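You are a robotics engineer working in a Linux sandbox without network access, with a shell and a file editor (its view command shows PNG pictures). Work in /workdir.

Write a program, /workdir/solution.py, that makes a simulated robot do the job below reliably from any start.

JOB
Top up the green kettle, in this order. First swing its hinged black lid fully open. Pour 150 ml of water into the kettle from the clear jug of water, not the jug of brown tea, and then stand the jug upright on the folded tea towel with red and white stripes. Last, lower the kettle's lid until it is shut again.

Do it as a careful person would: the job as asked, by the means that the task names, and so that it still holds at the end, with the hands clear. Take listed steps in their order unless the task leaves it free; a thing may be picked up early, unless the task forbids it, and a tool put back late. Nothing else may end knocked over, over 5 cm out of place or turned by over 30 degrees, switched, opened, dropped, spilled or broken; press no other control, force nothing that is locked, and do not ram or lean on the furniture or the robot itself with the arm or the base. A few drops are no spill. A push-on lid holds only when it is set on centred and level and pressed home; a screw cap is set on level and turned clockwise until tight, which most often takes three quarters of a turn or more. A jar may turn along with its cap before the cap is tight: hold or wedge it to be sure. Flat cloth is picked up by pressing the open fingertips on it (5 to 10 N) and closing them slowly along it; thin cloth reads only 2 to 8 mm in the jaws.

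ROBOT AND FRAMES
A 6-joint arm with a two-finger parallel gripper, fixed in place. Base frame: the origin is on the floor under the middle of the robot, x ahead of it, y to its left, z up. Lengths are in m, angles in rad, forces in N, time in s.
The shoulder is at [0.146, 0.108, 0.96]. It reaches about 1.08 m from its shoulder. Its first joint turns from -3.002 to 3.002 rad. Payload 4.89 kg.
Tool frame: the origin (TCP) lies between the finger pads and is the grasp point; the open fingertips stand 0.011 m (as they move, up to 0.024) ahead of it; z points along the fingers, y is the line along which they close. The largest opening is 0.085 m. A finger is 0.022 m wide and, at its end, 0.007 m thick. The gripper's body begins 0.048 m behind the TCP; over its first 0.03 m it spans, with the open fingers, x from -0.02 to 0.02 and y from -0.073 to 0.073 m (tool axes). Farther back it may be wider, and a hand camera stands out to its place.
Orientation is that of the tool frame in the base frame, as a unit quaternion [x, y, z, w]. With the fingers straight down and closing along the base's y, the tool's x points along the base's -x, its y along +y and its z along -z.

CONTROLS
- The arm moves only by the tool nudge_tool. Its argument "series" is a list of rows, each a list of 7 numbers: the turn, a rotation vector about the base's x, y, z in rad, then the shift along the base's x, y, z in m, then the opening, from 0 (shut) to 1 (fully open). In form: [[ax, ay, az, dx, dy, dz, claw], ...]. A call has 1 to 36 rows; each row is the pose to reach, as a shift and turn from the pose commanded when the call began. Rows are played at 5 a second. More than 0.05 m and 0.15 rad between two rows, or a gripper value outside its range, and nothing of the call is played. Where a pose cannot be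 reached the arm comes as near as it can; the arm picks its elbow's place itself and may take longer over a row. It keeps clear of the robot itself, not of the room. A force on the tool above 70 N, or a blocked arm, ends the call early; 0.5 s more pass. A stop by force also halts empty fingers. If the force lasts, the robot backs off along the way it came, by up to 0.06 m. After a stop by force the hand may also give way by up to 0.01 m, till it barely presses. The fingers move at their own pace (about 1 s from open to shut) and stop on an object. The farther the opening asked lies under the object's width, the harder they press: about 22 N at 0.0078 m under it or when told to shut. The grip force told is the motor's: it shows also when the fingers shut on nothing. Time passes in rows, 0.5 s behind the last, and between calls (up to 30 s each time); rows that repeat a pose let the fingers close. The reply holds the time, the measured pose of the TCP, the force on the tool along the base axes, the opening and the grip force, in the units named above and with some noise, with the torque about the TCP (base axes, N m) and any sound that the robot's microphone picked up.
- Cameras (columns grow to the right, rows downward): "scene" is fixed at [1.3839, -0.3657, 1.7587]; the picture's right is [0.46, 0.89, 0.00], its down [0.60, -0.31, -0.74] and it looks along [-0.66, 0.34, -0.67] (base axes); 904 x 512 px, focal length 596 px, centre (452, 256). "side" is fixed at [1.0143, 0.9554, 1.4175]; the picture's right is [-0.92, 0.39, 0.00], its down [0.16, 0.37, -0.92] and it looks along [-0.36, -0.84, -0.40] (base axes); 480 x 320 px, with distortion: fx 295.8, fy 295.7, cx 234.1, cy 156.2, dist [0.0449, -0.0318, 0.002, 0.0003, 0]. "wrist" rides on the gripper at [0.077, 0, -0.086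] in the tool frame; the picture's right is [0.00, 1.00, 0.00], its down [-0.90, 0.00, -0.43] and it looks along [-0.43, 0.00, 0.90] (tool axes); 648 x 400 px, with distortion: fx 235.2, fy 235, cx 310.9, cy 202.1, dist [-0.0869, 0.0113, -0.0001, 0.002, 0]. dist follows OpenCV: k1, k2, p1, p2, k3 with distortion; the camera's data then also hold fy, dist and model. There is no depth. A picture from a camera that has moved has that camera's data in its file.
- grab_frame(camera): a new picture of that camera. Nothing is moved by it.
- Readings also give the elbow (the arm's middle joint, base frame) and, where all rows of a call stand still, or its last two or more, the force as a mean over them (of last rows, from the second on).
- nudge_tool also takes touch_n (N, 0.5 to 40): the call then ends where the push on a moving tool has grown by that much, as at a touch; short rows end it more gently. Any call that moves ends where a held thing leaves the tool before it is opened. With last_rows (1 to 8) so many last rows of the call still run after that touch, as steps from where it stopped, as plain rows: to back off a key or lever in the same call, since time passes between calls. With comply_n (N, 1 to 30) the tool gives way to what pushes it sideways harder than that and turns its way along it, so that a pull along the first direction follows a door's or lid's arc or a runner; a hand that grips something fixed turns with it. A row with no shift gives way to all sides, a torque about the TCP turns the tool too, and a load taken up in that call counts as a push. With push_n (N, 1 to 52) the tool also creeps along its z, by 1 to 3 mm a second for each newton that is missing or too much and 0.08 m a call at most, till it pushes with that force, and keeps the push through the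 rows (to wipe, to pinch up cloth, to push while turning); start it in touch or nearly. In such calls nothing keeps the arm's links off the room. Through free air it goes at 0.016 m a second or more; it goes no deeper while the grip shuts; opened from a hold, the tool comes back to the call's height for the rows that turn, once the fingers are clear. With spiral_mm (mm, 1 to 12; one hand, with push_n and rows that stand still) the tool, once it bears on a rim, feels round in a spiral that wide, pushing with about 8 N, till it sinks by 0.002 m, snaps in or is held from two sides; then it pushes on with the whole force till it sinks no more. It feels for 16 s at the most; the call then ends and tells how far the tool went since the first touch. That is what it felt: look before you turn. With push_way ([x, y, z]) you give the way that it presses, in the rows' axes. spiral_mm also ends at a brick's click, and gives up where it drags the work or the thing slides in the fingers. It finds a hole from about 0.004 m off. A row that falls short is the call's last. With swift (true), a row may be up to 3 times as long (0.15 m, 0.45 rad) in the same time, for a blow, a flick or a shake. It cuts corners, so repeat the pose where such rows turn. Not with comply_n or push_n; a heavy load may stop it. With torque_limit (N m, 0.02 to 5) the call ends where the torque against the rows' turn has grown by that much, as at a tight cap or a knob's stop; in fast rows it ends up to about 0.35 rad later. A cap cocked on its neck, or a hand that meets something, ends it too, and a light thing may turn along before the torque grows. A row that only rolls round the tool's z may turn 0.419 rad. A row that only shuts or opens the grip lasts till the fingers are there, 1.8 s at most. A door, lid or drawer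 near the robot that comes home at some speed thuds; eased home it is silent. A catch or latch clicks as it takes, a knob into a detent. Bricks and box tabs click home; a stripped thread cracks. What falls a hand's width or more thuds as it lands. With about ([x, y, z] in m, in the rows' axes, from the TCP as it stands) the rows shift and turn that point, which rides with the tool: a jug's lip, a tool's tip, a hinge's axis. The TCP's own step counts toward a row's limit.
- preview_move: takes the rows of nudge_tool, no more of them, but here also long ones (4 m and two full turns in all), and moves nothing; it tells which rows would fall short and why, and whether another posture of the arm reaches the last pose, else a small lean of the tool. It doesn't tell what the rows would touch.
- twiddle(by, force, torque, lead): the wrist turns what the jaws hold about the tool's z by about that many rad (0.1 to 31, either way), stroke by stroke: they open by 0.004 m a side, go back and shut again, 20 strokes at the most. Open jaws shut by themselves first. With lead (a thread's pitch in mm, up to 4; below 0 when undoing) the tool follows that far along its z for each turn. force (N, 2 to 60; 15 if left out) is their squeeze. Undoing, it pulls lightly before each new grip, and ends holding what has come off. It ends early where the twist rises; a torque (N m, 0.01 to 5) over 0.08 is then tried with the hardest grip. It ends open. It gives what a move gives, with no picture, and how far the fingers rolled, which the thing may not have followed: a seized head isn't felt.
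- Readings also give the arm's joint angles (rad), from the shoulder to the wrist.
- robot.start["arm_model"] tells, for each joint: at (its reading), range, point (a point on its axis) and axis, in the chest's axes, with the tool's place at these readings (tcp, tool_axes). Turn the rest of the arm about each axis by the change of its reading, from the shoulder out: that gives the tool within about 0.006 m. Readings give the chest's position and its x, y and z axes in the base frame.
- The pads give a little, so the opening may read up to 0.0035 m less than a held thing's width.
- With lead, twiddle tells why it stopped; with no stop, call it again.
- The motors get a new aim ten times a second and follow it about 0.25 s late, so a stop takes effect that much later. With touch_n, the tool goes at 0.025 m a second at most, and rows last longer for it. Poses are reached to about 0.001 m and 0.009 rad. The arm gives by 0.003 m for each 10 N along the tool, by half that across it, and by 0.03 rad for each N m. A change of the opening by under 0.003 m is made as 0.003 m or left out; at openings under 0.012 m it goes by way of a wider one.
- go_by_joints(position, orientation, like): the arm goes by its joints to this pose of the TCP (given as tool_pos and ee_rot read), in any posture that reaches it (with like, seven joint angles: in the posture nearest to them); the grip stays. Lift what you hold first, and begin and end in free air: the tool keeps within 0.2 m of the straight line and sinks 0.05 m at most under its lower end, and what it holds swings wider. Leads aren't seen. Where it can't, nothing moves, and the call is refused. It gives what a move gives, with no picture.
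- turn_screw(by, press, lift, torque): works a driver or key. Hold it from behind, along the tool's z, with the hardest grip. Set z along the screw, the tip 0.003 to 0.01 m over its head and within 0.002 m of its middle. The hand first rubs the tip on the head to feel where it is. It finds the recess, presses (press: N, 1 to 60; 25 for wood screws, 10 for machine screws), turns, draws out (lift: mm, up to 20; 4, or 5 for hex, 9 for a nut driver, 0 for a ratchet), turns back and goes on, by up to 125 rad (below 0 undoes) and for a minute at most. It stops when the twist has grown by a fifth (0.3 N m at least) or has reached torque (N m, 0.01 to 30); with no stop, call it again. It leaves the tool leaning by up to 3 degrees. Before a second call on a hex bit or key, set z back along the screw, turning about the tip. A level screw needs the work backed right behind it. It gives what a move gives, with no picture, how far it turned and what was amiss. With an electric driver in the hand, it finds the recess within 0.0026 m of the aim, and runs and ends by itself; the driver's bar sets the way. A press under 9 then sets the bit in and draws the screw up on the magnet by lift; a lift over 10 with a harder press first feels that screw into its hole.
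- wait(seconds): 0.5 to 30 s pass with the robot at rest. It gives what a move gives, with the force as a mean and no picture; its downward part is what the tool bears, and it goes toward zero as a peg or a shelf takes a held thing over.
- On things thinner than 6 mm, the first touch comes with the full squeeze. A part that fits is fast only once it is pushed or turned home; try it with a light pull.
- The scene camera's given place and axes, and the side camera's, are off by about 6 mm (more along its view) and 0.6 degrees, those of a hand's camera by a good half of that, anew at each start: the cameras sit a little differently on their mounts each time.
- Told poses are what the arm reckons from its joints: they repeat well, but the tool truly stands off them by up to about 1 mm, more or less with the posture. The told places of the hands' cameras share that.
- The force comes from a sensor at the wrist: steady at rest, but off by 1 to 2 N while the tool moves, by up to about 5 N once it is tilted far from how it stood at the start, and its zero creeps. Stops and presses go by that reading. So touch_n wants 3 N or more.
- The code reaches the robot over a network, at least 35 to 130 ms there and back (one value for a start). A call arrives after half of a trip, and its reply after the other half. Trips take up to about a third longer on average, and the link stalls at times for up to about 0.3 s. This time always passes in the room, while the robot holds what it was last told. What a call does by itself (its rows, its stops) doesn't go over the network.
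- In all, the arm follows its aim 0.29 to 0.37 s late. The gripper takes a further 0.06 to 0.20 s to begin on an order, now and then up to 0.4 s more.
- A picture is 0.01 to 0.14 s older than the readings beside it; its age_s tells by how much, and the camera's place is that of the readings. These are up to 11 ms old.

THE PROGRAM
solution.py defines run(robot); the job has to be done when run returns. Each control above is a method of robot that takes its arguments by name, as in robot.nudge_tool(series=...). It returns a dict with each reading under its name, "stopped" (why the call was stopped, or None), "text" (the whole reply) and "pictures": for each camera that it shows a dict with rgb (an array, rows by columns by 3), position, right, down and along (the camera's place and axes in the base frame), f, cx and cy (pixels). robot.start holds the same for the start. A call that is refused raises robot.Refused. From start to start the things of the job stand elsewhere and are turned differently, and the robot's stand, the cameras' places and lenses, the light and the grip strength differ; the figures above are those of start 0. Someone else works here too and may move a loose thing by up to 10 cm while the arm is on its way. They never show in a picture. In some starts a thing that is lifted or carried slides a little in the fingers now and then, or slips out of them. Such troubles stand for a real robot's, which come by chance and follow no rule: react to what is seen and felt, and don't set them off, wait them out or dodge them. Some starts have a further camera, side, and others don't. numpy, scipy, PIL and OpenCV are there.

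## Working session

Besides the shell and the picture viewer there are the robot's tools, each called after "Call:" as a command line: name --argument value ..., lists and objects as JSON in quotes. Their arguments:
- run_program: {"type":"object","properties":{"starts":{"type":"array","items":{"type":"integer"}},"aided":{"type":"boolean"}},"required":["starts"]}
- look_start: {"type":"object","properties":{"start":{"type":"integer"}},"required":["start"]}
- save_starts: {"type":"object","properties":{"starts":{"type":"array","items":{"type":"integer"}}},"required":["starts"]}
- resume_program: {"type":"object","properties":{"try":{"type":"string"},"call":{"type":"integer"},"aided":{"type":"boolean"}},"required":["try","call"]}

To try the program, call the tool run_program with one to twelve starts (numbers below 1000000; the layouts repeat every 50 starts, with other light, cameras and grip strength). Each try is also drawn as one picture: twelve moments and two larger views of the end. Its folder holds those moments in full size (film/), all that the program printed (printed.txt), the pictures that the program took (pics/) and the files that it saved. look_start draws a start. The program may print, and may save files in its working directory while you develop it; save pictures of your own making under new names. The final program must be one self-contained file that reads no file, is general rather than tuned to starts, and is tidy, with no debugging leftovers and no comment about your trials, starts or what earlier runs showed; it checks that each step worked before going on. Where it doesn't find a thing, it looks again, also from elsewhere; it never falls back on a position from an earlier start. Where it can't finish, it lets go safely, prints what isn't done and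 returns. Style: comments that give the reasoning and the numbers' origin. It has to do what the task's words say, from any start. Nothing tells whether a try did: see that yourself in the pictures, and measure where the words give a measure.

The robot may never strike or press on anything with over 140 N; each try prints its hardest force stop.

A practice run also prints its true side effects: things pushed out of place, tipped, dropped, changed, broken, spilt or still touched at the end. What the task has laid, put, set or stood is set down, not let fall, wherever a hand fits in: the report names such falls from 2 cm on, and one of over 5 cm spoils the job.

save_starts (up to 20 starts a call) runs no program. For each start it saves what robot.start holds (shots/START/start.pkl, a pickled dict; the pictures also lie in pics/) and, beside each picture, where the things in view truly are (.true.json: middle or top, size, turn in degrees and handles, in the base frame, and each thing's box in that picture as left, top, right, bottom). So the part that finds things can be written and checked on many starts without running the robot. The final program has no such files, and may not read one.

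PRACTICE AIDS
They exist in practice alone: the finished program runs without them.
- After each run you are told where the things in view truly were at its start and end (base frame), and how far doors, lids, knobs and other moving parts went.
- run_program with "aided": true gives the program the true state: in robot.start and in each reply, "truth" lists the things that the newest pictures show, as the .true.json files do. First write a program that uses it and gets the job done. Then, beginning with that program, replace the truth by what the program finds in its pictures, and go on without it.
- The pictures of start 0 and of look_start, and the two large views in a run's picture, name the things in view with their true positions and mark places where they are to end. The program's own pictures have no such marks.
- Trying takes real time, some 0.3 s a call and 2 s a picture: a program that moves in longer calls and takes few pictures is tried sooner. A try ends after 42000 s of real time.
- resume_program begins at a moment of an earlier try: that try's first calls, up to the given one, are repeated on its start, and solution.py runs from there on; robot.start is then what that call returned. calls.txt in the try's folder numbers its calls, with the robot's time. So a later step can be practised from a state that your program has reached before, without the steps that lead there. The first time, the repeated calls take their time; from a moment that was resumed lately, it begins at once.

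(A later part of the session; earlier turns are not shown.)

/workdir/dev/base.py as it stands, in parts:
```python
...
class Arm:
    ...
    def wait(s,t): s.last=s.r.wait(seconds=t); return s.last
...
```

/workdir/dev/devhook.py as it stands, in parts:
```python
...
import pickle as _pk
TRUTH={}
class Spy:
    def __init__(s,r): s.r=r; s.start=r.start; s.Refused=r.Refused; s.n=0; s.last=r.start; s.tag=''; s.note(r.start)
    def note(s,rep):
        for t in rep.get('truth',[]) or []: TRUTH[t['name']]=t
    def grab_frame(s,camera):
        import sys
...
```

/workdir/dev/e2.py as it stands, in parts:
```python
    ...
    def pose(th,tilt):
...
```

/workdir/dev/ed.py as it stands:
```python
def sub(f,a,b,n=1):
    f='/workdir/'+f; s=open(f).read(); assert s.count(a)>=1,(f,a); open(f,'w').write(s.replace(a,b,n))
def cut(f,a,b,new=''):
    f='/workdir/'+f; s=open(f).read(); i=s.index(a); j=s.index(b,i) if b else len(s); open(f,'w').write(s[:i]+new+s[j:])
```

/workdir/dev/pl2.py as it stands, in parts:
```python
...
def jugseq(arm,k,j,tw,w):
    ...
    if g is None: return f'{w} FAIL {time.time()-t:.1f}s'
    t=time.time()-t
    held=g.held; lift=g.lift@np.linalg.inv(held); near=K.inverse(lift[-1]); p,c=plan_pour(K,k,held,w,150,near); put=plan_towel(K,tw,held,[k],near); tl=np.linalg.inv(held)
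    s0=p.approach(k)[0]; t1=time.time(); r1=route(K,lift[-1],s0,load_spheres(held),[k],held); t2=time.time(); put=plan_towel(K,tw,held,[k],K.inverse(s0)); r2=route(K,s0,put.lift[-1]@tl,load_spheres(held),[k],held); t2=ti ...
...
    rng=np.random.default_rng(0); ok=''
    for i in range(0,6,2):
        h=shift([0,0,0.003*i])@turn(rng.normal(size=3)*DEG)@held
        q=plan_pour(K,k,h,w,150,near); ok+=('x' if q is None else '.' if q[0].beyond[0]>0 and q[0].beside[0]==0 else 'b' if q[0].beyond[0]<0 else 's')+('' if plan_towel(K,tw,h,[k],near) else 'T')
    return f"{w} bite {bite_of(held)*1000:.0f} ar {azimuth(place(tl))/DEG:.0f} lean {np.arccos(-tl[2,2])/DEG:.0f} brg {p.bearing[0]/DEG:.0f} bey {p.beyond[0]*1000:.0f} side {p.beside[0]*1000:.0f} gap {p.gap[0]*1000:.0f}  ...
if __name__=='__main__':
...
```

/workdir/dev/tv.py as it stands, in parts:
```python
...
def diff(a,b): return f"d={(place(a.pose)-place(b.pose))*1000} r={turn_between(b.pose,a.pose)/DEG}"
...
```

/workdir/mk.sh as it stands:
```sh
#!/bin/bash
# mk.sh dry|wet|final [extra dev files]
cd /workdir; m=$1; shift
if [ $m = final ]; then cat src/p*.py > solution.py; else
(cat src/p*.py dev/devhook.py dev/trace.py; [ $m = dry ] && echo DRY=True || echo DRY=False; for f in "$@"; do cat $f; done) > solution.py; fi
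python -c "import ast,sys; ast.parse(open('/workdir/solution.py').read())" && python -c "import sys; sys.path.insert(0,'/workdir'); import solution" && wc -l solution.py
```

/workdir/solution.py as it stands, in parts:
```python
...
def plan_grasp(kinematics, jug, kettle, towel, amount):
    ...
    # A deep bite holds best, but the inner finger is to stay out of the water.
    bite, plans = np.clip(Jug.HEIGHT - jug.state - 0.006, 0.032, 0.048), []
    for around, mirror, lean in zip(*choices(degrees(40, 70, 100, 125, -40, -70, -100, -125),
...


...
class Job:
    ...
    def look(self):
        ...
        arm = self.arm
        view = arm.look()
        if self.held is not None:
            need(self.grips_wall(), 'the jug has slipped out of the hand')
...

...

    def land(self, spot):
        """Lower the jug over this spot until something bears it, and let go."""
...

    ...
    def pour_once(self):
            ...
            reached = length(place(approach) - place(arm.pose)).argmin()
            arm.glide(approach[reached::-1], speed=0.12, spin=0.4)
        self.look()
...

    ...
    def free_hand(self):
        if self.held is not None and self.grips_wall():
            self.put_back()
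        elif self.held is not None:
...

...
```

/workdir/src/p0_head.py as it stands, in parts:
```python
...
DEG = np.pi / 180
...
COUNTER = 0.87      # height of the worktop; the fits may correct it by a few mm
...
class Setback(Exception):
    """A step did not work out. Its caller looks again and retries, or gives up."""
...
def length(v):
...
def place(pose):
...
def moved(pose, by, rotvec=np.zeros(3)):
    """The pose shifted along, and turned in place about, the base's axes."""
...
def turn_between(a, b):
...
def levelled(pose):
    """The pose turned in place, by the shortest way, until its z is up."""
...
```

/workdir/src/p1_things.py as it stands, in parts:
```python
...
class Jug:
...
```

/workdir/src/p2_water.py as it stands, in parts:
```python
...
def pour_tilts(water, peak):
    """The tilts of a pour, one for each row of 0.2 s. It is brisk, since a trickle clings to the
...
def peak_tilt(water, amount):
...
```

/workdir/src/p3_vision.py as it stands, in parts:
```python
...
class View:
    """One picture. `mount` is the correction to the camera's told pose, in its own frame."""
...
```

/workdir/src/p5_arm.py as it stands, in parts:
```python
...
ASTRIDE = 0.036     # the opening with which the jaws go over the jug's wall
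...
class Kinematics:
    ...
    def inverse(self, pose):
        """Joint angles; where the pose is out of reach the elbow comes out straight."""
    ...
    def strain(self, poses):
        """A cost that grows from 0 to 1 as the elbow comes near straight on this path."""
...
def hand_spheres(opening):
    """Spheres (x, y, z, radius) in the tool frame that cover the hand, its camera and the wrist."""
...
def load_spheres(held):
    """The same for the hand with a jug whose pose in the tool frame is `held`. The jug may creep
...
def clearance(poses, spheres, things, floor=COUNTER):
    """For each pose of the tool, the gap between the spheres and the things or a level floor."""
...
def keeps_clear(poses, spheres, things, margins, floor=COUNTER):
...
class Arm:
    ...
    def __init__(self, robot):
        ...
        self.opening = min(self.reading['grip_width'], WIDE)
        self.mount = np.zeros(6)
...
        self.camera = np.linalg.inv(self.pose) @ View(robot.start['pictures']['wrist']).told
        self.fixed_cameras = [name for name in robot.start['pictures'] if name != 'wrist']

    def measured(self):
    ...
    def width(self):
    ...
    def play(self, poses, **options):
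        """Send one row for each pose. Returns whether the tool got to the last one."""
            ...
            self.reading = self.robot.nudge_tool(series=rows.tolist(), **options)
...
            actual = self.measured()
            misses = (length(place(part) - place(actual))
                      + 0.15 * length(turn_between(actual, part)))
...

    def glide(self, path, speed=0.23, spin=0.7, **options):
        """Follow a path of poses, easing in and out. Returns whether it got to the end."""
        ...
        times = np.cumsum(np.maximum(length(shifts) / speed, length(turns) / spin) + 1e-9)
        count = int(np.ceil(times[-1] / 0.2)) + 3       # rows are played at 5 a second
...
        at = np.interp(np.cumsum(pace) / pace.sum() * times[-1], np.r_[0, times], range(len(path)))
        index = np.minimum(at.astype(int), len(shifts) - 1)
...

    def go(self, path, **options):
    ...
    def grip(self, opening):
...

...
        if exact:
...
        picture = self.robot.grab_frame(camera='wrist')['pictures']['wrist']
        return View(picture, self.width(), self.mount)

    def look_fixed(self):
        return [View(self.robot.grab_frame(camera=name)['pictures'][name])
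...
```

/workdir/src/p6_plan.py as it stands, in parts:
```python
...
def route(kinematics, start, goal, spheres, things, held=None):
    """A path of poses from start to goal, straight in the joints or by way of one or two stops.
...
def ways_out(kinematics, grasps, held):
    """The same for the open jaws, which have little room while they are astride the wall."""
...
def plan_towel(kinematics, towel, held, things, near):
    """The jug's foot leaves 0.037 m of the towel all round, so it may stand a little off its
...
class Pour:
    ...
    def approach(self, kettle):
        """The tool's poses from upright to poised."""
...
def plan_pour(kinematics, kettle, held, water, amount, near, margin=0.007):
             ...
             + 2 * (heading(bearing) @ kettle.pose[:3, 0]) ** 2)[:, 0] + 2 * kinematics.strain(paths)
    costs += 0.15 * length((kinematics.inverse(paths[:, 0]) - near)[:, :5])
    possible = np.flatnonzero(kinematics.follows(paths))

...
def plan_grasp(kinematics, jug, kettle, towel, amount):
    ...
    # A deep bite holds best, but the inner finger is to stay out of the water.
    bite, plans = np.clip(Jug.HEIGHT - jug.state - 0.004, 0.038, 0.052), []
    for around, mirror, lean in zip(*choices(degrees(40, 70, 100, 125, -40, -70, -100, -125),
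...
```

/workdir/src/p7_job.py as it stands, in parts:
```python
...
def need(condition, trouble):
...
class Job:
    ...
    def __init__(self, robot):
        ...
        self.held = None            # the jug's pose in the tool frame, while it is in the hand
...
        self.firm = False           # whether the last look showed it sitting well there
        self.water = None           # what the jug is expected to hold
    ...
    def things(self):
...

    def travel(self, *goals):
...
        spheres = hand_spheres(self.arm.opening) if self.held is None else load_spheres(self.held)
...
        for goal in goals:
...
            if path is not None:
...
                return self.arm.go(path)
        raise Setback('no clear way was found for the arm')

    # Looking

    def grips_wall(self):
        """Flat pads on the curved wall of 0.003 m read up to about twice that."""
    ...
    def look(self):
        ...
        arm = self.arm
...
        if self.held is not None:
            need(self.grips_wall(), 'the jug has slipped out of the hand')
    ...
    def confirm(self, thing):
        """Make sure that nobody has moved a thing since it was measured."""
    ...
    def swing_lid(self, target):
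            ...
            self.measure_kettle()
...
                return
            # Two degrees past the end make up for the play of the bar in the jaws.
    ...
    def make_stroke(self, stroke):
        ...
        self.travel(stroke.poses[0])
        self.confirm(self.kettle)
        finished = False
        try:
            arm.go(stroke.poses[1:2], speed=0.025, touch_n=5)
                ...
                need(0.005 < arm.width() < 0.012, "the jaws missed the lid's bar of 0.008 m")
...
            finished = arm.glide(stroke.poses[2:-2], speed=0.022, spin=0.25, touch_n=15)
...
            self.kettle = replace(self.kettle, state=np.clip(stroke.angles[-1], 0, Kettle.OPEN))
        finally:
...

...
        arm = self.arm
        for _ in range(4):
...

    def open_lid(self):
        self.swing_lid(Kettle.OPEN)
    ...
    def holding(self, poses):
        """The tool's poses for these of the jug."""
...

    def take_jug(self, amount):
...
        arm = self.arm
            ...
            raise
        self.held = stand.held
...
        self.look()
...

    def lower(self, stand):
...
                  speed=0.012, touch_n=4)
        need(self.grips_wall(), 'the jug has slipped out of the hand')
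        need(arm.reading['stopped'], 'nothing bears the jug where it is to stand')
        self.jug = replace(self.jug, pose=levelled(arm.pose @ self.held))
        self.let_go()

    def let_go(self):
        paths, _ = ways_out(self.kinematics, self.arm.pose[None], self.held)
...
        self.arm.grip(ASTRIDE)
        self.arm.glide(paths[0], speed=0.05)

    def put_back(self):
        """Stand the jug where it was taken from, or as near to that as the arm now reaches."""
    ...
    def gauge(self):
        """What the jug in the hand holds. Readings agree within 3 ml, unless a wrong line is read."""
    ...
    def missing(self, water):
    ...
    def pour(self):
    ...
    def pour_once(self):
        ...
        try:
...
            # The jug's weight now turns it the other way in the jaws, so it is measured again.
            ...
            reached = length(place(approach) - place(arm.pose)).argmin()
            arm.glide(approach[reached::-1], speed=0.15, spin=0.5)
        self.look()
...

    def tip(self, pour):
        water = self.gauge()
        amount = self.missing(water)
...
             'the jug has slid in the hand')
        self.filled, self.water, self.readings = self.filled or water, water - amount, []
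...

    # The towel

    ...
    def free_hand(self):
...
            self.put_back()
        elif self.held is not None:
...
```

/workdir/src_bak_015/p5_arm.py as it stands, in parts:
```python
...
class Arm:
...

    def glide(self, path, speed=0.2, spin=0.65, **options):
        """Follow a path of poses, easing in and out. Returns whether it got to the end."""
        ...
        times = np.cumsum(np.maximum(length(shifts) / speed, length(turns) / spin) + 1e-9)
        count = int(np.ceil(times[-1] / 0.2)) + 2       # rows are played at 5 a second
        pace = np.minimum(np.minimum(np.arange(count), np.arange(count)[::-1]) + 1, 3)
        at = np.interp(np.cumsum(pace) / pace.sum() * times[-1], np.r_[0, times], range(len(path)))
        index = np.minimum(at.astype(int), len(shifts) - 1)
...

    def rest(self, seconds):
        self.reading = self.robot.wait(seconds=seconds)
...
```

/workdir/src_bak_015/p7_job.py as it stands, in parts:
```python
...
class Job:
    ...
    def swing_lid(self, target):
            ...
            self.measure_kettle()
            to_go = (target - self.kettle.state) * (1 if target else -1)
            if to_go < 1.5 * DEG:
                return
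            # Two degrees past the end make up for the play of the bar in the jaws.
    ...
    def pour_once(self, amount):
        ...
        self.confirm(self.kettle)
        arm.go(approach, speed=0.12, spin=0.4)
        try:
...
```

```bash
cd /workdir/dev && python - <<'E'
from ed import *
P5='src/p5_arm.py'; P6='src/p6_plan.py'; P7='src/p7_job.py'
# arm: sounds, quick looks
sub(P5,"        self.mount = np.zeros(6)\n","        self.mount = np.zeros(6)\n        self.heard = ''                             # sounds, until somebody clears them\n")
sub(P5,"            actual = self.measured()\n","            self.heard += self.reading.get('heard') or ''\n            actual = self.measured()\n")
cut(P5,"    def rest(self","    def look_fixed",'''    def look(self, exact=True):
        """A wrist picture. It is older than its pose, so for an exact one the arm rests first."""
        if exact:
            self.reading = self.robot.wait(seconds=0.5)
        picture = self.robot.grab_frame(camera='wrist')['pictures']['wrist']
        return View(picture, self.width(), self.mount)

''')
sub(P5,"        pace = np.minimum(np.minimum(np.arange(count), np.arange(count)[::-1]) + 1, 3)\n",
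       "        pace = np.minimum(np.minimum(np.arange(count) + 1, np.arange(count)[::-1]), 3)\n")
sub(P5,"count = int(np.ceil(times[-1] / 0.2)) + 2 ","count = int(np.ceil(times[-1] / 0.2)) + 3 ")
sub(P5,"def glide(self, path, speed=0.2, spin=0.65","def glide(self, path, speed=0.23, spin=0.7")
sub(P6,"np.clip(Jug.HEIGHT - jug.state - 0.006, 0.032, 0.048)","np.clip(Jug.HEIGHT - jug.state - 0.004, 0.038, 0.052)")
# job
sub(P7,"        self.firm = False  ","        self.lift = None            # the tool's way up, while the gripped jug still stands\n        self.firm = False  ")
cut(P7,"    def travel(","    # Looking",'''    def travel(self, *goals):
        """Go to the first of these poses to which a clear way is found. A jug that has just been
        gripped is lifted only when its way is known, so that it is not held longer than needed."""
        spheres = hand_spheres(self.arm.opening) if self.held is None else load_spheres(self.held)
        start = self.arm.pose if self.lift is None else self.lift[-1]
        for goal in goals:
            path = route(self.kinematics, start, goal, spheres, self.things(), self.held)
            if path is not None:
                lift, self.lift = self.lift, None
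                if lift is not None:
                    self.arm.go(lift, speed=0.1)
                return self.arm.go(path)
        raise Setback('no clear way was found for the arm')

''')
sub(P7,"        view = arm.look()\n","        view = arm.look(exact=self.held is None)\n")
sub(P7,'''            to_go = (target - self.kettle.state) * (1 if target else -1)
            if to_go < 1.5 * DEG:
''','''            # The angle is measured to 1 degree; an unlatched lid stands open by 2.5.
            if self.kettle.state > target - 1.5 * DEG if target else self.kettle.state < 1.2 * DEG:
''')
sub(P7,"            finished = arm.glide(stroke.poses[2:-2], speed=0.022, spin=0.25, touch_n=15)\n",
"""            arm.heard = ''
            finished = arm.glide(stroke.poses[2:-2], speed=0.022, spin=0.25, touch_n=15)
            if stroke.angles[-1] < 0 and length(place(arm.pose - stroke.poses[-3])) < 0.01:
                self.press_home()
""")
sub(P7,"    def open_lid(self):",'''    def press_home(self):
        """Press the lid down until its catch clicks, which may take up to 40 N. The arm acts as a
        spring, of about 10 N for each 0.004 m, so it is eased off before the jaws open."""
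        arm = self.arm
        for _ in range(4):
            if 'click' not in arm.heard:
                arm.go([moved(arm.pose, -0.004 * Z)], speed=0.01)
        arm.go([moved(arm.pose, place(arm.measured() - arm.pose) - 0.001 * Z)], speed=0.02)

    def open_lid(self):''')
sub(P7,'''    def take_jug(self, amount):
        """Lift the jug, as just measured, in a grasp with which this amount can be poured."""''','''    def take_jug(self, amount):
        """Grip the jug, as just measured, in such a way that this amount can be poured."""''')
cut(P7,"        self.held = stand.held\n","    def land(",'''        self.held = stand.held
        self.lift = self.holding(stand.lift[1:])
        self.look()
        need(self.firm, 'the jug does not sit firmly in the hand')

''')
cut(P7,"    def land(","    def put_back",'''    def lower(self, stand):
        """Set the jug down. The last 0.03 m are felt for, as it may have slid since it was seen."""
        arm, spot = self.arm, stand.lift[0]
        arm.go(self.holding([*stand.lift[:1:-1], moved(spot, 0.03 * Z)]), speed=0.1)
        arm.glide(self.holding([moved(spot, (COUNTER - 0.009 - place(spot)[2]) * Z)]),
                  speed=0.012, touch_n=4)
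        need(self.grips_wall(), 'the jug has slipped out of the hand')
        need(arm.reading['stopped'], 'nothing bears the jug where it is to stand')
        self.jug = replace(self.jug, pose=levelled(arm.pose @ self.held))
        self.let_go()

    def let_go(self):
        paths, _ = ways_out(self.kinematics, self.arm.pose[None], self.held)
        self.held = self.lift = None
        self.arm.grip(ASTRIDE)
        self.arm.glide(paths[0], speed=0.05)

''')
sub(P7,'''        if self.held is not None and self.grips_wall():
            self.put_back()''','''        if self.held is not None and self.lift is None and self.grips_wall():
            self.put_back()''')
sub(P7,"arm.go(approach, speed=0.12, spin=0.4)","arm.go(approach, speed=0.15, spin=0.5)")
sub(P7,"approach[reached::-1], speed=0.12, spin=0.4)","approach[reached::-1], speed=0.15, spin=0.5)")
cut(P7,"    def tip(self","    # The towel",'''    def tip(self, pour):
        water = self.gauge()
        amount = self.missing(water)
        poses = pour.poses(self.kettle, pour_tilts(water, peak_tilt(water, amount)))
        need(self.firm and self.kinematics.strain(poses) < 0.8
             and keeps_clear(poses, load_spheres(self.held), [self.kettle], 0.003),
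             'the jug has slid in the hand')
        self.filled, self.water, self.readings = self.filled or water, water - amount, []
        need(self.arm.play(poses), 'the pour was cut short')

''')
sub(P7,"""            self.confirm(self.kettle)
            need(self.firm, 'the jug has slid in the hand')
            self.tip(""","""            self.confirm(self.kettle)
            self.tip(""")
cut('dev/pl2.py',"    s0=p.approach","    rng=","""    s0=p.approach(k)[0]; t1=time.time(); r1=route(K,lift[-1],s0,load_spheres(held),[k],held); t2=time.time(); put=plan_towel(K,tw,held,[k],K.inverse(s0)); r2=route(K,s0,put.lift[-1]@tl,load_spheres(held),[k],held); t2=time.time()-t2
    dur=lambda P: 'FAIL' if P is None else '%.1f'%np.maximum(length(np.diff(place(P),axis=0))/.23,length(turn_between(P[:-1],P[1:]))/.7).sum()
    PP=p.poses(k,pour_tilts(w,peak_tilt(w,150)))
""")
sub('dev/pl2.py',"rt {'FAIL' if r1 is None else len(r1)} {'FAIL' if r2 is None else len(r2)} {t:.1f}s","rt {dur(r1)}+{dur(r2)}({t2:.1f}) e{K.inverse(PP)[:,2].min():.2f} cl{clearance(PP,load_spheres(held),[k]).min()*1000:.0f}")
sub('dev/pl2.py',"range(6)","range(0,6,2)")
E
(timeout 560 python pl2.py 0 1 2 3 4 5 6 7 8 9 > /tmp/a.txt &  timeout 560 python pl2.py 10 11 12 13 14 15 16 17 18 19 > /tmp/b.txt; wait); cat /tmp/a.txt /tmp/b.txt | sed 's/bey 6 side 0 //g; s/off 0 //g'
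```

```text
[(320, 61), (400, 74), (450, 82), (480, 87)]
0 320 bite 52 ar -70 lean 4 brg 70 bey 6 side 8 gap 14 c 2.61 rt 10.9+8.5(0.1) e0.38 cl11 s.b | 460 bite 41 ar -70 lean 16 brg 60 gap 14 c 1.58 rt 10.0+5.4(0.1) e0.63 cl11 ...
1 320 bite 52 ar -70 lean 4 brg 250 gap 14 c 0.57 rt 3.2+1.5(0.0) e0.99 cl9 ... | 460 bite 42 ar -70 lean 4 brg 250 gap 14 c 0.54 rt 3.2+1.5(0.0) e0.98 cl7 ...
2 320 bite 52 ar 100 lean 4 brg 240 bey 6 side -8 gap 14 c 1.44 off 12 rt 1.5+3.5(0.0) e0.74 cl8 s.. | 460 bite 41 ar 100 lean 16 brg 255 gap 14 c 0.86 rt 7.9+6.6(0.0) e0.83 cl8 ...
3 320 bite 52 ar -70 lean 4 brg 170 gap 24 c 1.14 rt 5.5+5.5(0.0) e1.23 cl7 ... | 460 bite 42 ar -100 lean 4 brg 170 gap 24 c 1.11 rt 4.8+5.5(0.0) e0.92 cl8 ...
4 320 bite 52 ar 40 lean 4 brg 240 gap 14 c 0.63 rt 4.6+3.5(0.0) e0.86 cl12 ... | 460 bite 42 ar 40 lean 4 brg 235 gap 14 c 0.59 rt 4.8+3.6(0.0) e0.80 cl13 ...
5 320 bite 52 ar 40 lean 4 brg 250 gap 14 c 0.61 off 12 rt 0.7+3.5(0.0) e1.13 cl12 ... | 460 bite 42 ar 40 lean 4 brg 250 gap 14 c 0.58 off 12 rt 0.7+3.5(0.0) e1.03 cl12 ...
6 320 bite 52 ar -70 lean 4 brg 175 gap 24 c 1.07 rt 4.9+4.6(0.0) e1.13 cl7 ... | 460 bite 42 ar -100 lean 4 brg 175 gap 24 c 1.07 rt 4.2+4.6(0.0) e0.80 cl8 ...
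7 320 bite 52 ar 100 lean 4 brg 130 gap 24 c 0.96 rt 6.9+7.6(0.2) e1.35 cl7 ... | 460 bite 42 ar 100 lean 4 brg 130 gap 24 c 0.92 rt 3.3+3.1(0.1) e1.08 cl8 ...
8 320 bite 52 ar -70 lean 4 brg 265 gap 14 c 0.70 rt 0.5+1.1(0.0) e0.79 cl11 ... | 460 bite 42 ar -70 lean 4 brg 265 gap 14 c 0.63 rt 0.5+1.1(0.0) e0.82 cl10 ...
9 320 bite 52 ar 40 lean 4 brg 185 gap 24 c 1.17 rt 5.7+4.9(0.0) e1.22 cl7 ... | 460 bite 42 ar 40 lean 4 brg 185 gap 24 c 1.12 rt 5.7+4.9(0.0) e0.93 cl9 ...
[(320, 61), (400, 74), (450, 82), (480, 87)]
10 320 bite 52 ar 70 lean 4 brg 170 gap 24 c 1.14 rt 1.7+2.4(0.0) e1.03 cl7 ... | 460 bite 42 ar 100 lean 4 brg 170 gap 24 c 1.12 rt 1.8+2.5(0.0) e0.65 cl8 ...
11 320 bite 52 ar 40 lean 4 brg 215 gap 14 c 0.82 rt 5.0+4.4(0.0) e1.04 cl8 ... | 460 bite 42 ar 40 lean 4 brg 215 gap 14 c 0.79 rt 5.0+4.4(0.0) e0.80 cl7 ...
12 320 bite 52 ar -40 lean 4 brg 100 gap 14 c 0.85 rt 1.6+3.0(0.0) e1.29 cl10 ... | 460 bite 42 ar -40 lean 4 brg 100 gap 14 c 0.80 rt 1.6+3.0(0.0) e1.07 cl13 ...
13 320 bite 52 ar -70 lean 4 brg 100 gap 14 c 0.97 rt 2.4+2.4(0.0) e1.01 cl13 ... | 460 bite 42 ar -70 lean 4 brg 100 gap 14 c 0.93 rt 2.4+2.4(0.0) e0.73 cl13 ...
14 320 bite 52 ar -70 lean 4 brg 180 gap 24 c 1.07 rt 2.4+2.5(0.0) e1.02 cl7 ... | 460 bite 42 ar 40 lean 4 brg 180 gap 24 c 0.88 rt 4.5+1.8(0.0) e0.65 cl9 ...
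15 320 bite 52 ar 70 lean 4 brg 240 bey 6 side -8 gap 14 c 1.00 rt 2.2+2.2(0.0) e0.63 cl7 s.. | 460 bite 42 ar 100 lean 4 brg 235 gap 14 c 1.05 rt 3.0+2.1(0.0) e0.62 cl10 ...
16 320 bite 52 ar 100 lean 4 brg 165 gap 24 c 1.08 rt 5.8+7.1(0.2) e1.52 cl7 ..s | 460 bite 42 ar 100 lean 4 brg 165 gap 24 c 1.03 rt 5.8+7.1(0.2) e1.26 cl8 ...
17 320 bite 52 ar 70 lean 4 brg 265 gap 14 c 0.61 rt 1.6+2.9(0.0) e1.03 cl11 ... | 460 bite 42 ar 70 lean 4 brg 265 gap 14 c 0.58 rt 1.6+2.9(0.0) e1.04 cl12 ...
18 320 bite 52 ar -100 lean 4 brg 175 gap 24 c 0.96 rt 2.0+3.6(0.0) e0.99 cl7 ..s | 460 bite 42 ar -100 lean 4 brg 175 gap 24 c 0.92 rt 2.0+3.6(0.0) e0.59 cl8 ...
19 320 bite 52 ar 100 lean 4 brg 165 gap 24 c 1.30 rt 3.8+3.1(0.0) e0.95 cl7 ..s | 460 bite 42 ar 100 lean 4 brg 165 gap 24 c 1.25 rt 3.8+3.1(0.0) e0.53 cl8 ...
```

```bash
cd /workdir/dev && python - <<'E'
from ed import *
sub('src/p6_plan.py',"costs += 0.15 * length((kinematics.inverse(paths[:, 0]) - near)[:, :5])","costs += 0.12 * abs(kinematics.inverse(paths[:, 0]) - near).sum(-1)")
sub('dev/devhook.py',"TRUTH={}\n","""TRUTH={}
import builtins as _b
def print(*a):
    with open('log.txt','a') as f: _b.print(*a,file=f)
    if str(a[0]).startswith(('setback','not done','END')) or 'ml poured' in str(a[0]): _b.print(*a)
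""")
E
python pl2.py 0 2 7 | sed 's/bey 6 side 0 //g; s/off 0 //g'; cd ..; ./mk.sh wet
```

```text
[(320, 61), (400, 74), (450, 82), (480, 87)]
0 320 bite 51 ar 100 lean 16 brg 230 bey 6 side 8 gap 24 c 1.69 rt 1.6+2.6(0.0) e0.61 cl10 ss. | 460 bite 39 ar 100 lean 30 brg 220 bey 6 side 8 gap 14 c 1.25 rt 1.7+2.7(0.0) e0.80 cl8 s..
2 320 bite 52 ar 100 lean 4 brg 240 bey 6 side -8 gap 14 c 1.63 off 12 rt 1.5+3.5(0.0) e0.74 cl8 s.. | 460 bite 41 ar -70 lean 16 brg 95 gap 14 c 1.00 rt 3.7+9.4(0.3) e0.73 cl13 ...
7 320 bite 52 ar 100 lean 4 brg 110 gap 14 c 1.29 rt 2.3+2.4(0.0) e1.31 cl13 ... | 460 bite 42 ar 100 lean 4 brg 110 gap 14 c 1.26 rt 2.3+2.4(0.0) e1.09 cl13 ...
1639 solution.py
```

Call:
run_program --starts '[1,3,4,7,9,11,12,14,15,17,18,19]' --aided true

```text
start 1: the program ran to its end; ended at 235 s after 132 calls; force stops 0; side effects: none; picture: runs/024_start1/film.png
truly, at the start (base frame, m): kettle lid middle [0.675, -0.239, 1.071], turned to -0.0 degrees (shut 0.0, open 95.0); water jug middle [0.745, 0.03, 0.935], turned 13.0 degrees; kettle middle [0.7, -0.248, 0.967], turned -21.0 degrees; folded tea towel middle [0.734, 0.257, 0.878], turned -14.0 degrees
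truly, at the end (base frame, m): kettle lid middle [0.675, -0.239, 1.071], turned to -0.0 degrees (shut 0.0, open 95.0); water jug middle [0.75, 0.276, 0.952], turned 60.0 degrees; kettle middle [0.701, -0.248, 0.967], turned -20.0 degrees; folded tea towel middle [0.734, 0.257, 0.878], turned -14.0 degrees
truly, parts that move: kettle lid turns from 0 (shut) to 95 (open) degrees: -0 at the start, -0 to 95 on the way, -0 at the end; kettle hundred degree key slides from 0 (shut) to 3 (open) mm: -0 at the start, -0 to -0 on the way, -0 at the end; kettle eighty five degree key slides from 0 (shut) to 3 (open) mm: -0 at the start, -0 to -0 on the way, -0 at the end; kettle forty five degree key slides from 0 (shut) to 3 (open) mm: -0 at the start, -0 to -0 on the way, -0 at the end
144 ml poured
END sim 234.6 real 1617

start 3: the program ran to its end; ended at 195 s after 104 calls; force stops 0; side effects: none; picture: runs/024_start3/film.png
truly, at the start (base frame, m): kettle lid middle [0.73, -0.209, 1.071], turned to -0.0 degrees (shut 0.0, open 95.0); water jug middle [0.813, 0.135, 0.935], turned -90.0 degrees; kettle middle [0.725, -0.236, 0.967], turned -101.0 degrees; folded tea towel middle [0.759, 0.546, 0.878], turned 39.0 degrees
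truly, at the end (base frame, m): kettle lid middle [0.73, -0.21, 1.071], turned to -0.0 degrees (shut 0.0, open 95.0); water jug middle [0.771, 0.522, 0.952], turned -56.0 degrees; kettle middle [0.725, -0.237, 0.967], turned -100.0 degrees; folded tea towel middle [0.759, 0.546, 0.878], turned 39.0 degrees
truly, parts that move: kettle lid turns from 0 (shut) to 95 (open) degrees: -0 at the start, -0 to 95 on the way, -0 at the end; kettle hundred degree key slides from 0 (shut) to 3 (open) mm: -0 at the start, -0 to -0 on the way, -0 at the end; kettle eighty five degree key slides from 0 (shut) to 3 (open) mm: -0 at the start, -0 to -0 on the way, -0 at the end; kettle forty five degree key slides from 0 (shut) to 3 (open) mm: -0 at the start, -0 to -0 on the way, -0 at the end; peninsula top drawer slides from 0 (shut) to 450 (open) mm: 0 at the start, 0 to 0 on the way, 0 at the end
161 ml poured
END sim 195.2 real 1653

start 4: the program ran to its end; ended at 184 s after 102 calls; force stops 0; side effects: none; picture: runs/024_start4/film.png
truly, at the start (base frame, m): kettle lid middle [0.756, -0.174, 1.071], turned to -0.0 degrees (shut 0.0, open 95.0); water jug middle [0.726, 0.084, 0.935], turned -154.0 degrees; kettle middle [0.732, -0.16, 0.967], turned 150.0 degrees; folded tea towel middle [0.807, 0.449, 0.878], turned 147.0 degrees
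truly, at the end (base frame, m): kettle lid middle [0.756, -0.174, 1.071], turned to -0.0 degrees (shut 0.0, open 95.0); water jug middle [0.801, 0.434, 0.952], turned -116.0 degrees; kettle middle [0.732, -0.16, 0.967], turned 150.0 degrees; folded tea towel middle [0.807, 0.449, 0.878], turned 148.0 degrees
truly, parts that move: kettle lid turns from 0 (shut) to 95 (open) degrees: -0 at the start, -0 to 95 on the way, -0 at the end; kettle eighty five degree key slides from 0 (shut) to 3 (open) mm: -0 at the start, -0 to -0 on the way, -0 at the end; kettle hundred degree key slides from 0 (shut) to 3 (open) mm: -0 at the start, -0 to -0 on the way, -0 at the end; kettle forty five degree key slides from 0 (shut) to 3 (open) mm: -0 at the start, -0 to -0 on the way, -0 at the end; peninsula top drawer slides from 0 (shut) to 450 (open) mm: 0 at the start, 0 to 0 on the way, 0 at the end
150 ml poured
END sim 184.2 real 1479

start 7: the program ran to its end; ended at 231 s after 120 calls; force stops 0; side effects: none; picture: runs/024_start7/film.png
truly, at the start (base frame, m): kettle lid middle [0.66, -0.276, 1.071], turned to -0.0 degrees (shut 0.0, open 95.0); water jug middle [0.654, -0.045, 0.935], turned 99.0 degrees; kettle middle [0.681, -0.259, 0.967], turned 39.0 degrees; folded tea towel middle [0.854, 0.3, 0.878], turned -160.0 degrees
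truly, at the end (base frame, m): kettle lid middle [0.667, -0.272, 1.071], turned to -0.0 degrees (shut 0.0, open 95.0); water jug middle [0.832, 0.311, 0.952], turned 132.0 degrees; kettle middle [0.688, -0.254, 0.967], turned 41.0 degrees; folded tea towel middle [0.854, 0.3, 0.878], turned -160.0 degrees
truly, parts that move: kettle lid turns from 0 (shut) to 95 (open) degrees: -0 at the start, -0 to 95 on the way, -0 at the end; kettle hundred degree key slides from 0 (shut) to 3 (open) mm: -0 at the start, -0 to -0 on the way, -0 at the end; kettle eighty five degree key slides from 0 (shut) to 3 (open) mm: -0 at the start, -0 to -0 on the way, -0 at the end; kettle forty five degree key slides from 0 (shut) to 3 (open) mm: -0 at the start, -0 to -0 on the way, -0 at the end
161 ml poured
END sim 231.1 real 1373

start 9: the program ran to its end; ended at 196 s after 105 calls; force stops 0; side effects: none; picture: runs/024_start9/film.png
truly, at the start (base frame, m): kettle lid middle [0.683, -0.297, 1.071], turned to -0.0 degrees (shut 0.0, open 95.0); water jug middle [0.792, 0.218, 0.935], turned -167.0 degrees; kettle middle [0.686, -0.324, 0.967], turned -83.0 degrees; folded tea towel middle [0.764, 0.472, 0.878], turned -148.0 degrees
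truly, at the end (base frame, m): kettle lid middle [0.683, -0.297, 1.071], turned to -0.0 degrees (shut 0.0, open 95.0); water jug middle [0.75, 0.466, 0.952], turned 154.0 degrees; kettle middle [0.686, -0.324, 0.967], turned -83.0 degrees; folded tea towel middle [0.764, 0.472, 0.878], turned -148.0 degrees
truly, parts that move: kettle lid turns from 0 (shut) to 95 (open) degrees: -0 at the start, -0 to 95 on the way, -0 at the end; kettle forty five degree key slides from 0 (shut) to 3 (open) mm: -0 at the start, -0 to -0 on the way, -0 at the end; kettle eighty five degree key slides from 0 (shut) to 3 (open) mm: -0 at the start, -0 to -0 on the way, -0 at the end; kettle hundred degree key slides from 0 (shut) to 3 (open) mm: -0 at the start, -0 to -0 on the way, -0 at the end
167 ml poured
END sim 196.0 real 1320

start 11: the program ran to its end; ended at 252 s after 137 calls; force stops 0; side effects: none; picture: runs/024_start11/film.png
truly, at the start (base frame, m): kettle lid middle [0.736, -0.3, 1.071], turned to -0.0 degrees (shut 0.0, open 95.0); water jug middle [0.79, -0.022, 0.935], turned -164.0 degrees; kettle middle [0.744, -0.326, 0.967], turned -72.0 degrees; folded tea towel middle [0.767, 0.526, 0.878], turned -16.0 degrees
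truly, at the end (base frame, m): kettle lid middle [0.735, -0.3, 1.071], turned to -0.0 degrees (shut 0.0, open 95.0); water jug middle [0.763, 0.502, 0.952], turned -91.0 degrees; kettle middle [0.744, -0.325, 0.967], turned -70.0 degrees; folded tea towel middle [0.767, 0.526, 0.878], turned -16.0 degrees
truly, parts that move: kettle lid turns from 0 (shut) to 95 (open) degrees: -0 at the start, -0 to 95 on the way, -0 at the end; kettle eighty five degree key slides from 0 (shut) to 3 (open) mm: -0 at the start, -0 to -0 on the way, -0 at the end; kettle forty five degree key slides from 0 (shut) to 3 (open) mm: -0 at the start, -0 to -0 on the way, -0 at the end; kettle hundred degree key slides from 0 (shut) to 3 (open) mm: -0 at the start, -0 to -0 on the way, -0 at the end
146 ml poured
END sim 251.7 real 1685

start 12: the program ran to its end; ended at 251 s after 132 calls; force stops 0; side effects: none; picture: runs/024_start12/film.png
truly, at the start (base frame, m): kettle lid middle [0.644, -0.313, 1.071], turned to -0.0 degrees (shut 0.0, open 95.0); water jug middle [0.739, -0.042, 0.935], turned -60.0 degrees; kettle middle [0.671, -0.309, 0.967], turned 8.0 degrees; folded tea towel middle [0.784, 0.31, 0.878], turned 51.0 degrees
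truly, at the end (base frame, m): kettle lid middle [0.644, -0.314, 1.071], turned to -0.0 degrees (shut 0.0, open 95.0); water jug middle [0.798, 0.289, 0.952], turned -69.0 degrees; kettle middle [0.671, -0.309, 0.967], turned 11.0 degrees; folded tea towel middle [0.784, 0.31, 0.878], turned 51.0 degrees
truly, parts that move: kettle lid turns from 0 (shut) to 95 (open) degrees: -0 at the start, -0 to 95 on the way, -0 at the end; kettle hundred degree key slides from 0 (shut) to 3 (open) mm: -0 at the start, -0 to -0 on the way, -0 at the end; kettle eighty five degree key slides from 0 (shut) to 3 (open) mm: -0 at the start, -0 to -0 on the way, -0 at the end; kettle forty five degree key slides from 0 (shut) to 3 (open) mm: -0 at the start, -0 to -0 on the way, -0 at the end; peninsula top drawer slides from 0 (shut) to 450 (open) mm: 0 at the start, 0 to 0 on the way, 0 at the end
141 ml poured
END sim 250.6 real 1659

start 14: the program ran to its end; ended at 184 s after 102 calls; force stops 0; side effects: none; picture: runs/024_start14/film.png
truly, at the start (base frame, m): kettle lid middle [0.77, -0.256, 1.071], turned to -0.0 degrees (shut 0.0, open 95.0); water jug middle [0.807, -0.088, 0.935], turned 138.0 degrees; kettle middle [0.769, -0.283, 0.967], turned -91.0 degrees; folded tea towel middle [0.745, 0.276, 0.878], turned 110.0 degrees
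truly, at the end (base frame, m): kettle lid middle [0.771, -0.256, 1.071], turned to -0.0 degrees (shut 0.0, open 95.0); water jug middle [0.722, 0.279, 0.952], turned 170.0 degrees; kettle middle [0.77, -0.283, 0.967], turned -92.0 degrees; folded tea towel middle [0.745, 0.276, 0.878], turned 110.0 degrees
truly, parts that move: kettle lid turns from 0 (shut) to 95 (open) degrees: -0 at the start, -0 to 95 on the way, -0 at the end; kettle hundred degree key slides from 0 (shut) to 3 (open) mm: -0 at the start, -0 to -0 on the way, -0 at the end; kettle eighty five degree key slides from 0 (shut) to 3 (open) mm: -0 at the start, -0 to -0 on the way, -0 at the end; kettle forty five degree key slides from 0 (shut) to 3 (open) mm: -0 at the start, -0 to -0 on the way, -0 at the end; peninsula top drawer slides from 0 (shut) to 450 (open) mm: 0 at the start, 0 to 0 on the way, 0 at the end
162 ml poured
END sim 184.1 real 1332

start 15: the program ran to its end; ended at 270 s after 139 calls; force stops 0; side effects: none; picture: runs/024_start15/film.png
truly, at the start (base frame, m): kettle lid middle [0.778, -0.27, 1.071], turned to -0.0 degrees (shut 0.0, open 95.0); water jug middle [0.777, -0.046, 0.935], turned 77.0 degrees; kettle middle [0.752, -0.261, 0.967], turned 162.0 degrees; folded tea towel middle [0.751, 0.357, 0.878], turned 76.0 degrees
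truly, at the end (base frame, m): kettle lid middle [0.779, -0.27, 1.071], turned to -0.0 degrees (shut 0.0, open 95.0); water jug middle [0.746, 0.373, 0.952], turned 109.0 degrees; kettle middle [0.753, -0.261, 0.967], turned 161.0 degrees; folded tea towel middle [0.752, 0.357, 0.878], turned 76.0 degrees
truly, parts that move: kettle lid turns from 0 (shut) to 95 (open) degrees: -0 at the start, -0 to 95 on the way, -0 at the end; kettle hundred degree key slides from 0 (shut) to 3 (open) mm: -0 at the start, -0 to -0 on the way, -0 at the end; kettle eighty five degree key slides from 0 (shut) to 3 (open) mm: -0 at the start, -0 to -0 on the way, -0 at the end; kettle forty five degree key slides from 0 (shut) to 3 (open) mm: -0 at the start, -0 to -0 on the way, -0 at the end; peninsula top drawer slides from 0 (shut) to 450 (open) mm: 0 at the start, 0 to 0 on the way, 0 at the end
setback: the water line is not seen where it is expected
155 ml poured
END sim 270.2 real 1670

start 17: the program ran to its end; ended at 186 s after 102 calls; force stops 0; side effects: none; picture: runs/024_start17/film.png
truly, at the start (base frame, m): kettle lid middle [0.696, -0.085, 1.071], turned to -0.0 degrees (shut 0.0, open 95.0); water jug middle [0.713, 0.156, 0.935], turned 80.0 degrees; kettle middle [0.669, -0.085, 0.967], turned 179.0 degrees; folded tea towel middle [0.756, 0.47, 0.878], turned -156.0 degrees
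truly, at the end (base frame, m): kettle lid middle [0.695, -0.085, 1.071], turned to -0.0 degrees (shut 0.0, open 95.0); water jug middle [0.737, 0.478, 0.952], turned 135.0 degrees; kettle middle [0.668, -0.085, 0.967], turned 179.0 degrees; folded tea towel middle [0.756, 0.47, 0.878], turned -156.0 degrees
truly, parts that move: kettle lid turns from 0 (shut) to 95 (open) degrees: -0 at the start, -0 to 95 on the way, -0 at the end; peninsula top drawer slides from 0 (shut) to 450 (open) mm: 0 at the start, 0 to 0 on the way, 0 at the end
158 ml poured
END sim 185.5 real 1441

start 18: the program ran to its end; ended at 192 s after 101 calls; force stops 0; side effects: none; picture: runs/024_start18/film.png
truly, at the start (base frame, m): kettle lid middle [0.806, -0.171, 1.071], turned to -0.0 degrees (shut 0.0, open 95.0); water jug middle [0.728, 0.09, 0.935], turned 15.0 degrees; kettle middle [0.804, -0.198, 0.967], turned -95.0 degrees; folded tea towel middle [0.805, 0.413, 0.878], turned 64.0 degrees
truly, at the end (base frame, m): kettle lid middle [0.806, -0.173, 1.071], turned to -0.0 degrees (shut 0.0, open 95.0); water jug middle [0.818, 0.394, 0.952], turned -43.0 degrees; kettle middle [0.804, -0.2, 0.967], turned -96.0 degrees; folded tea towel middle [0.805, 0.413, 0.878], turned 64.0 degrees
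truly, parts that move: kettle lid turns from 0 (shut) to 95 (open) degrees: -0 at the start, -0 to 95 on the way, -0 at the end; kettle forty five degree key slides from 0 (shut) to 3 (open) mm: -0 at the start, -0 to -0 on the way, -0 at the end; kettle eighty five degree key slides from 0 (shut) to 3 (open) mm: -0 at the start, -0 to -0 on the way, -0 at the end; kettle hundred degree key slides from 0 (shut) to 3 (open) mm: -0 at the start, -0 to -0 on the way, -0 at the end; peninsula top drawer slides from 0 (shut) to 450 (open) mm: 0 at the start, 0 to 0 on the way, 0 at the end
148 ml poured
END sim 191.6 real 1698

start 19: the program ran to its end; ended at 194 s after 103 calls; force stops 0; side effects: none; picture: runs/024_start19/film.png
truly, at the start (base frame, m): kettle lid middle [0.755, -0.335, 1.071], turned to -0.0 degrees (shut 0.0, open 95.0); water jug middle [0.84, 0.041, 0.935], turned -8.0 degrees; kettle middle [0.761, -0.309, 0.967], turned 76.0 degrees; folded tea towel middle [0.785, 0.285, 0.878], turned 13.0 degrees
truly, at the end (base frame, m): kettle lid middle [0.754, -0.334, 1.071], turned to -0.0 degrees (shut 0.0, open 95.0); water jug middle [0.766, 0.279, 0.952], turned -168.0 degrees; kettle middle [0.761, -0.308, 0.967], turned 76.0 degrees; folded tea towel middle [0.785, 0.285, 0.878], turned 13.0 degrees
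truly, parts that move: kettle lid turns from 0 (shut) to 95 (open) degrees: -0 at the start, -0 to 95 on the way, -0 at the end; kettle hundred degree key slides from 0 (shut) to 3 (open) mm: -0 at the start, -0 to -0 on the way, -0 at the end; kettle eighty five degree key slides from 0 (shut) to 3 (open) mm: -0 at the start, -0 to -0 on the way, -0 at the end; kettle forty five degree key slides from 0 (shut) to 3 (open) mm: -0 at the start, -0 to -0 on the way, -0 at the end
153 ml poured
END sim 194.2 real 1775
```

```bash
cd /workdir && ls && ls runs | tail -20 && wc -l src/* && cat mk.sh
```

```text
crops.py
dev
mk.sh
mont.py
pics
runs
shots
solution.py
src
src_bak_015
start0
summ.py
v
016_start6
017_start13
018_start10
019_start6
020_start13
021_start6
022_start6
023_start6
024_start1
024_start11
024_start12
024_start14
024_start15
024_start17
024_start18
024_start19
024_start3
024_start4
024_start7
024_start9
  127 src/p0_head.py
  146 src/p1_things.py
   51 src/p2_water.py
  221 src/p3_vision.py
  138 src/p4_find.py
  190 src/p5_arm.py
  303 src/p6_plan.py
  378 src/p7_job.py
 1554 total
#!/bin/bash
# mk.sh dry|wet|final [extra dev files]
cd /workdir; m=$1; shift
if [ $m = final ]; then cat src/p*.py > solution.py; else
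(cat src/p*.py dev/devhook.py dev/trace.py; [ $m = dry ] && echo DRY=True || echo DRY=False; for f in "$@"; do cat $f; done) > solution.py; fi
python -c "import ast,sys; ast.parse(open('/workdir/solution.py').read())" && python -c "import sys; sys.path.insert(0,'/workdir'); import solution" && wc -l solution.py
```

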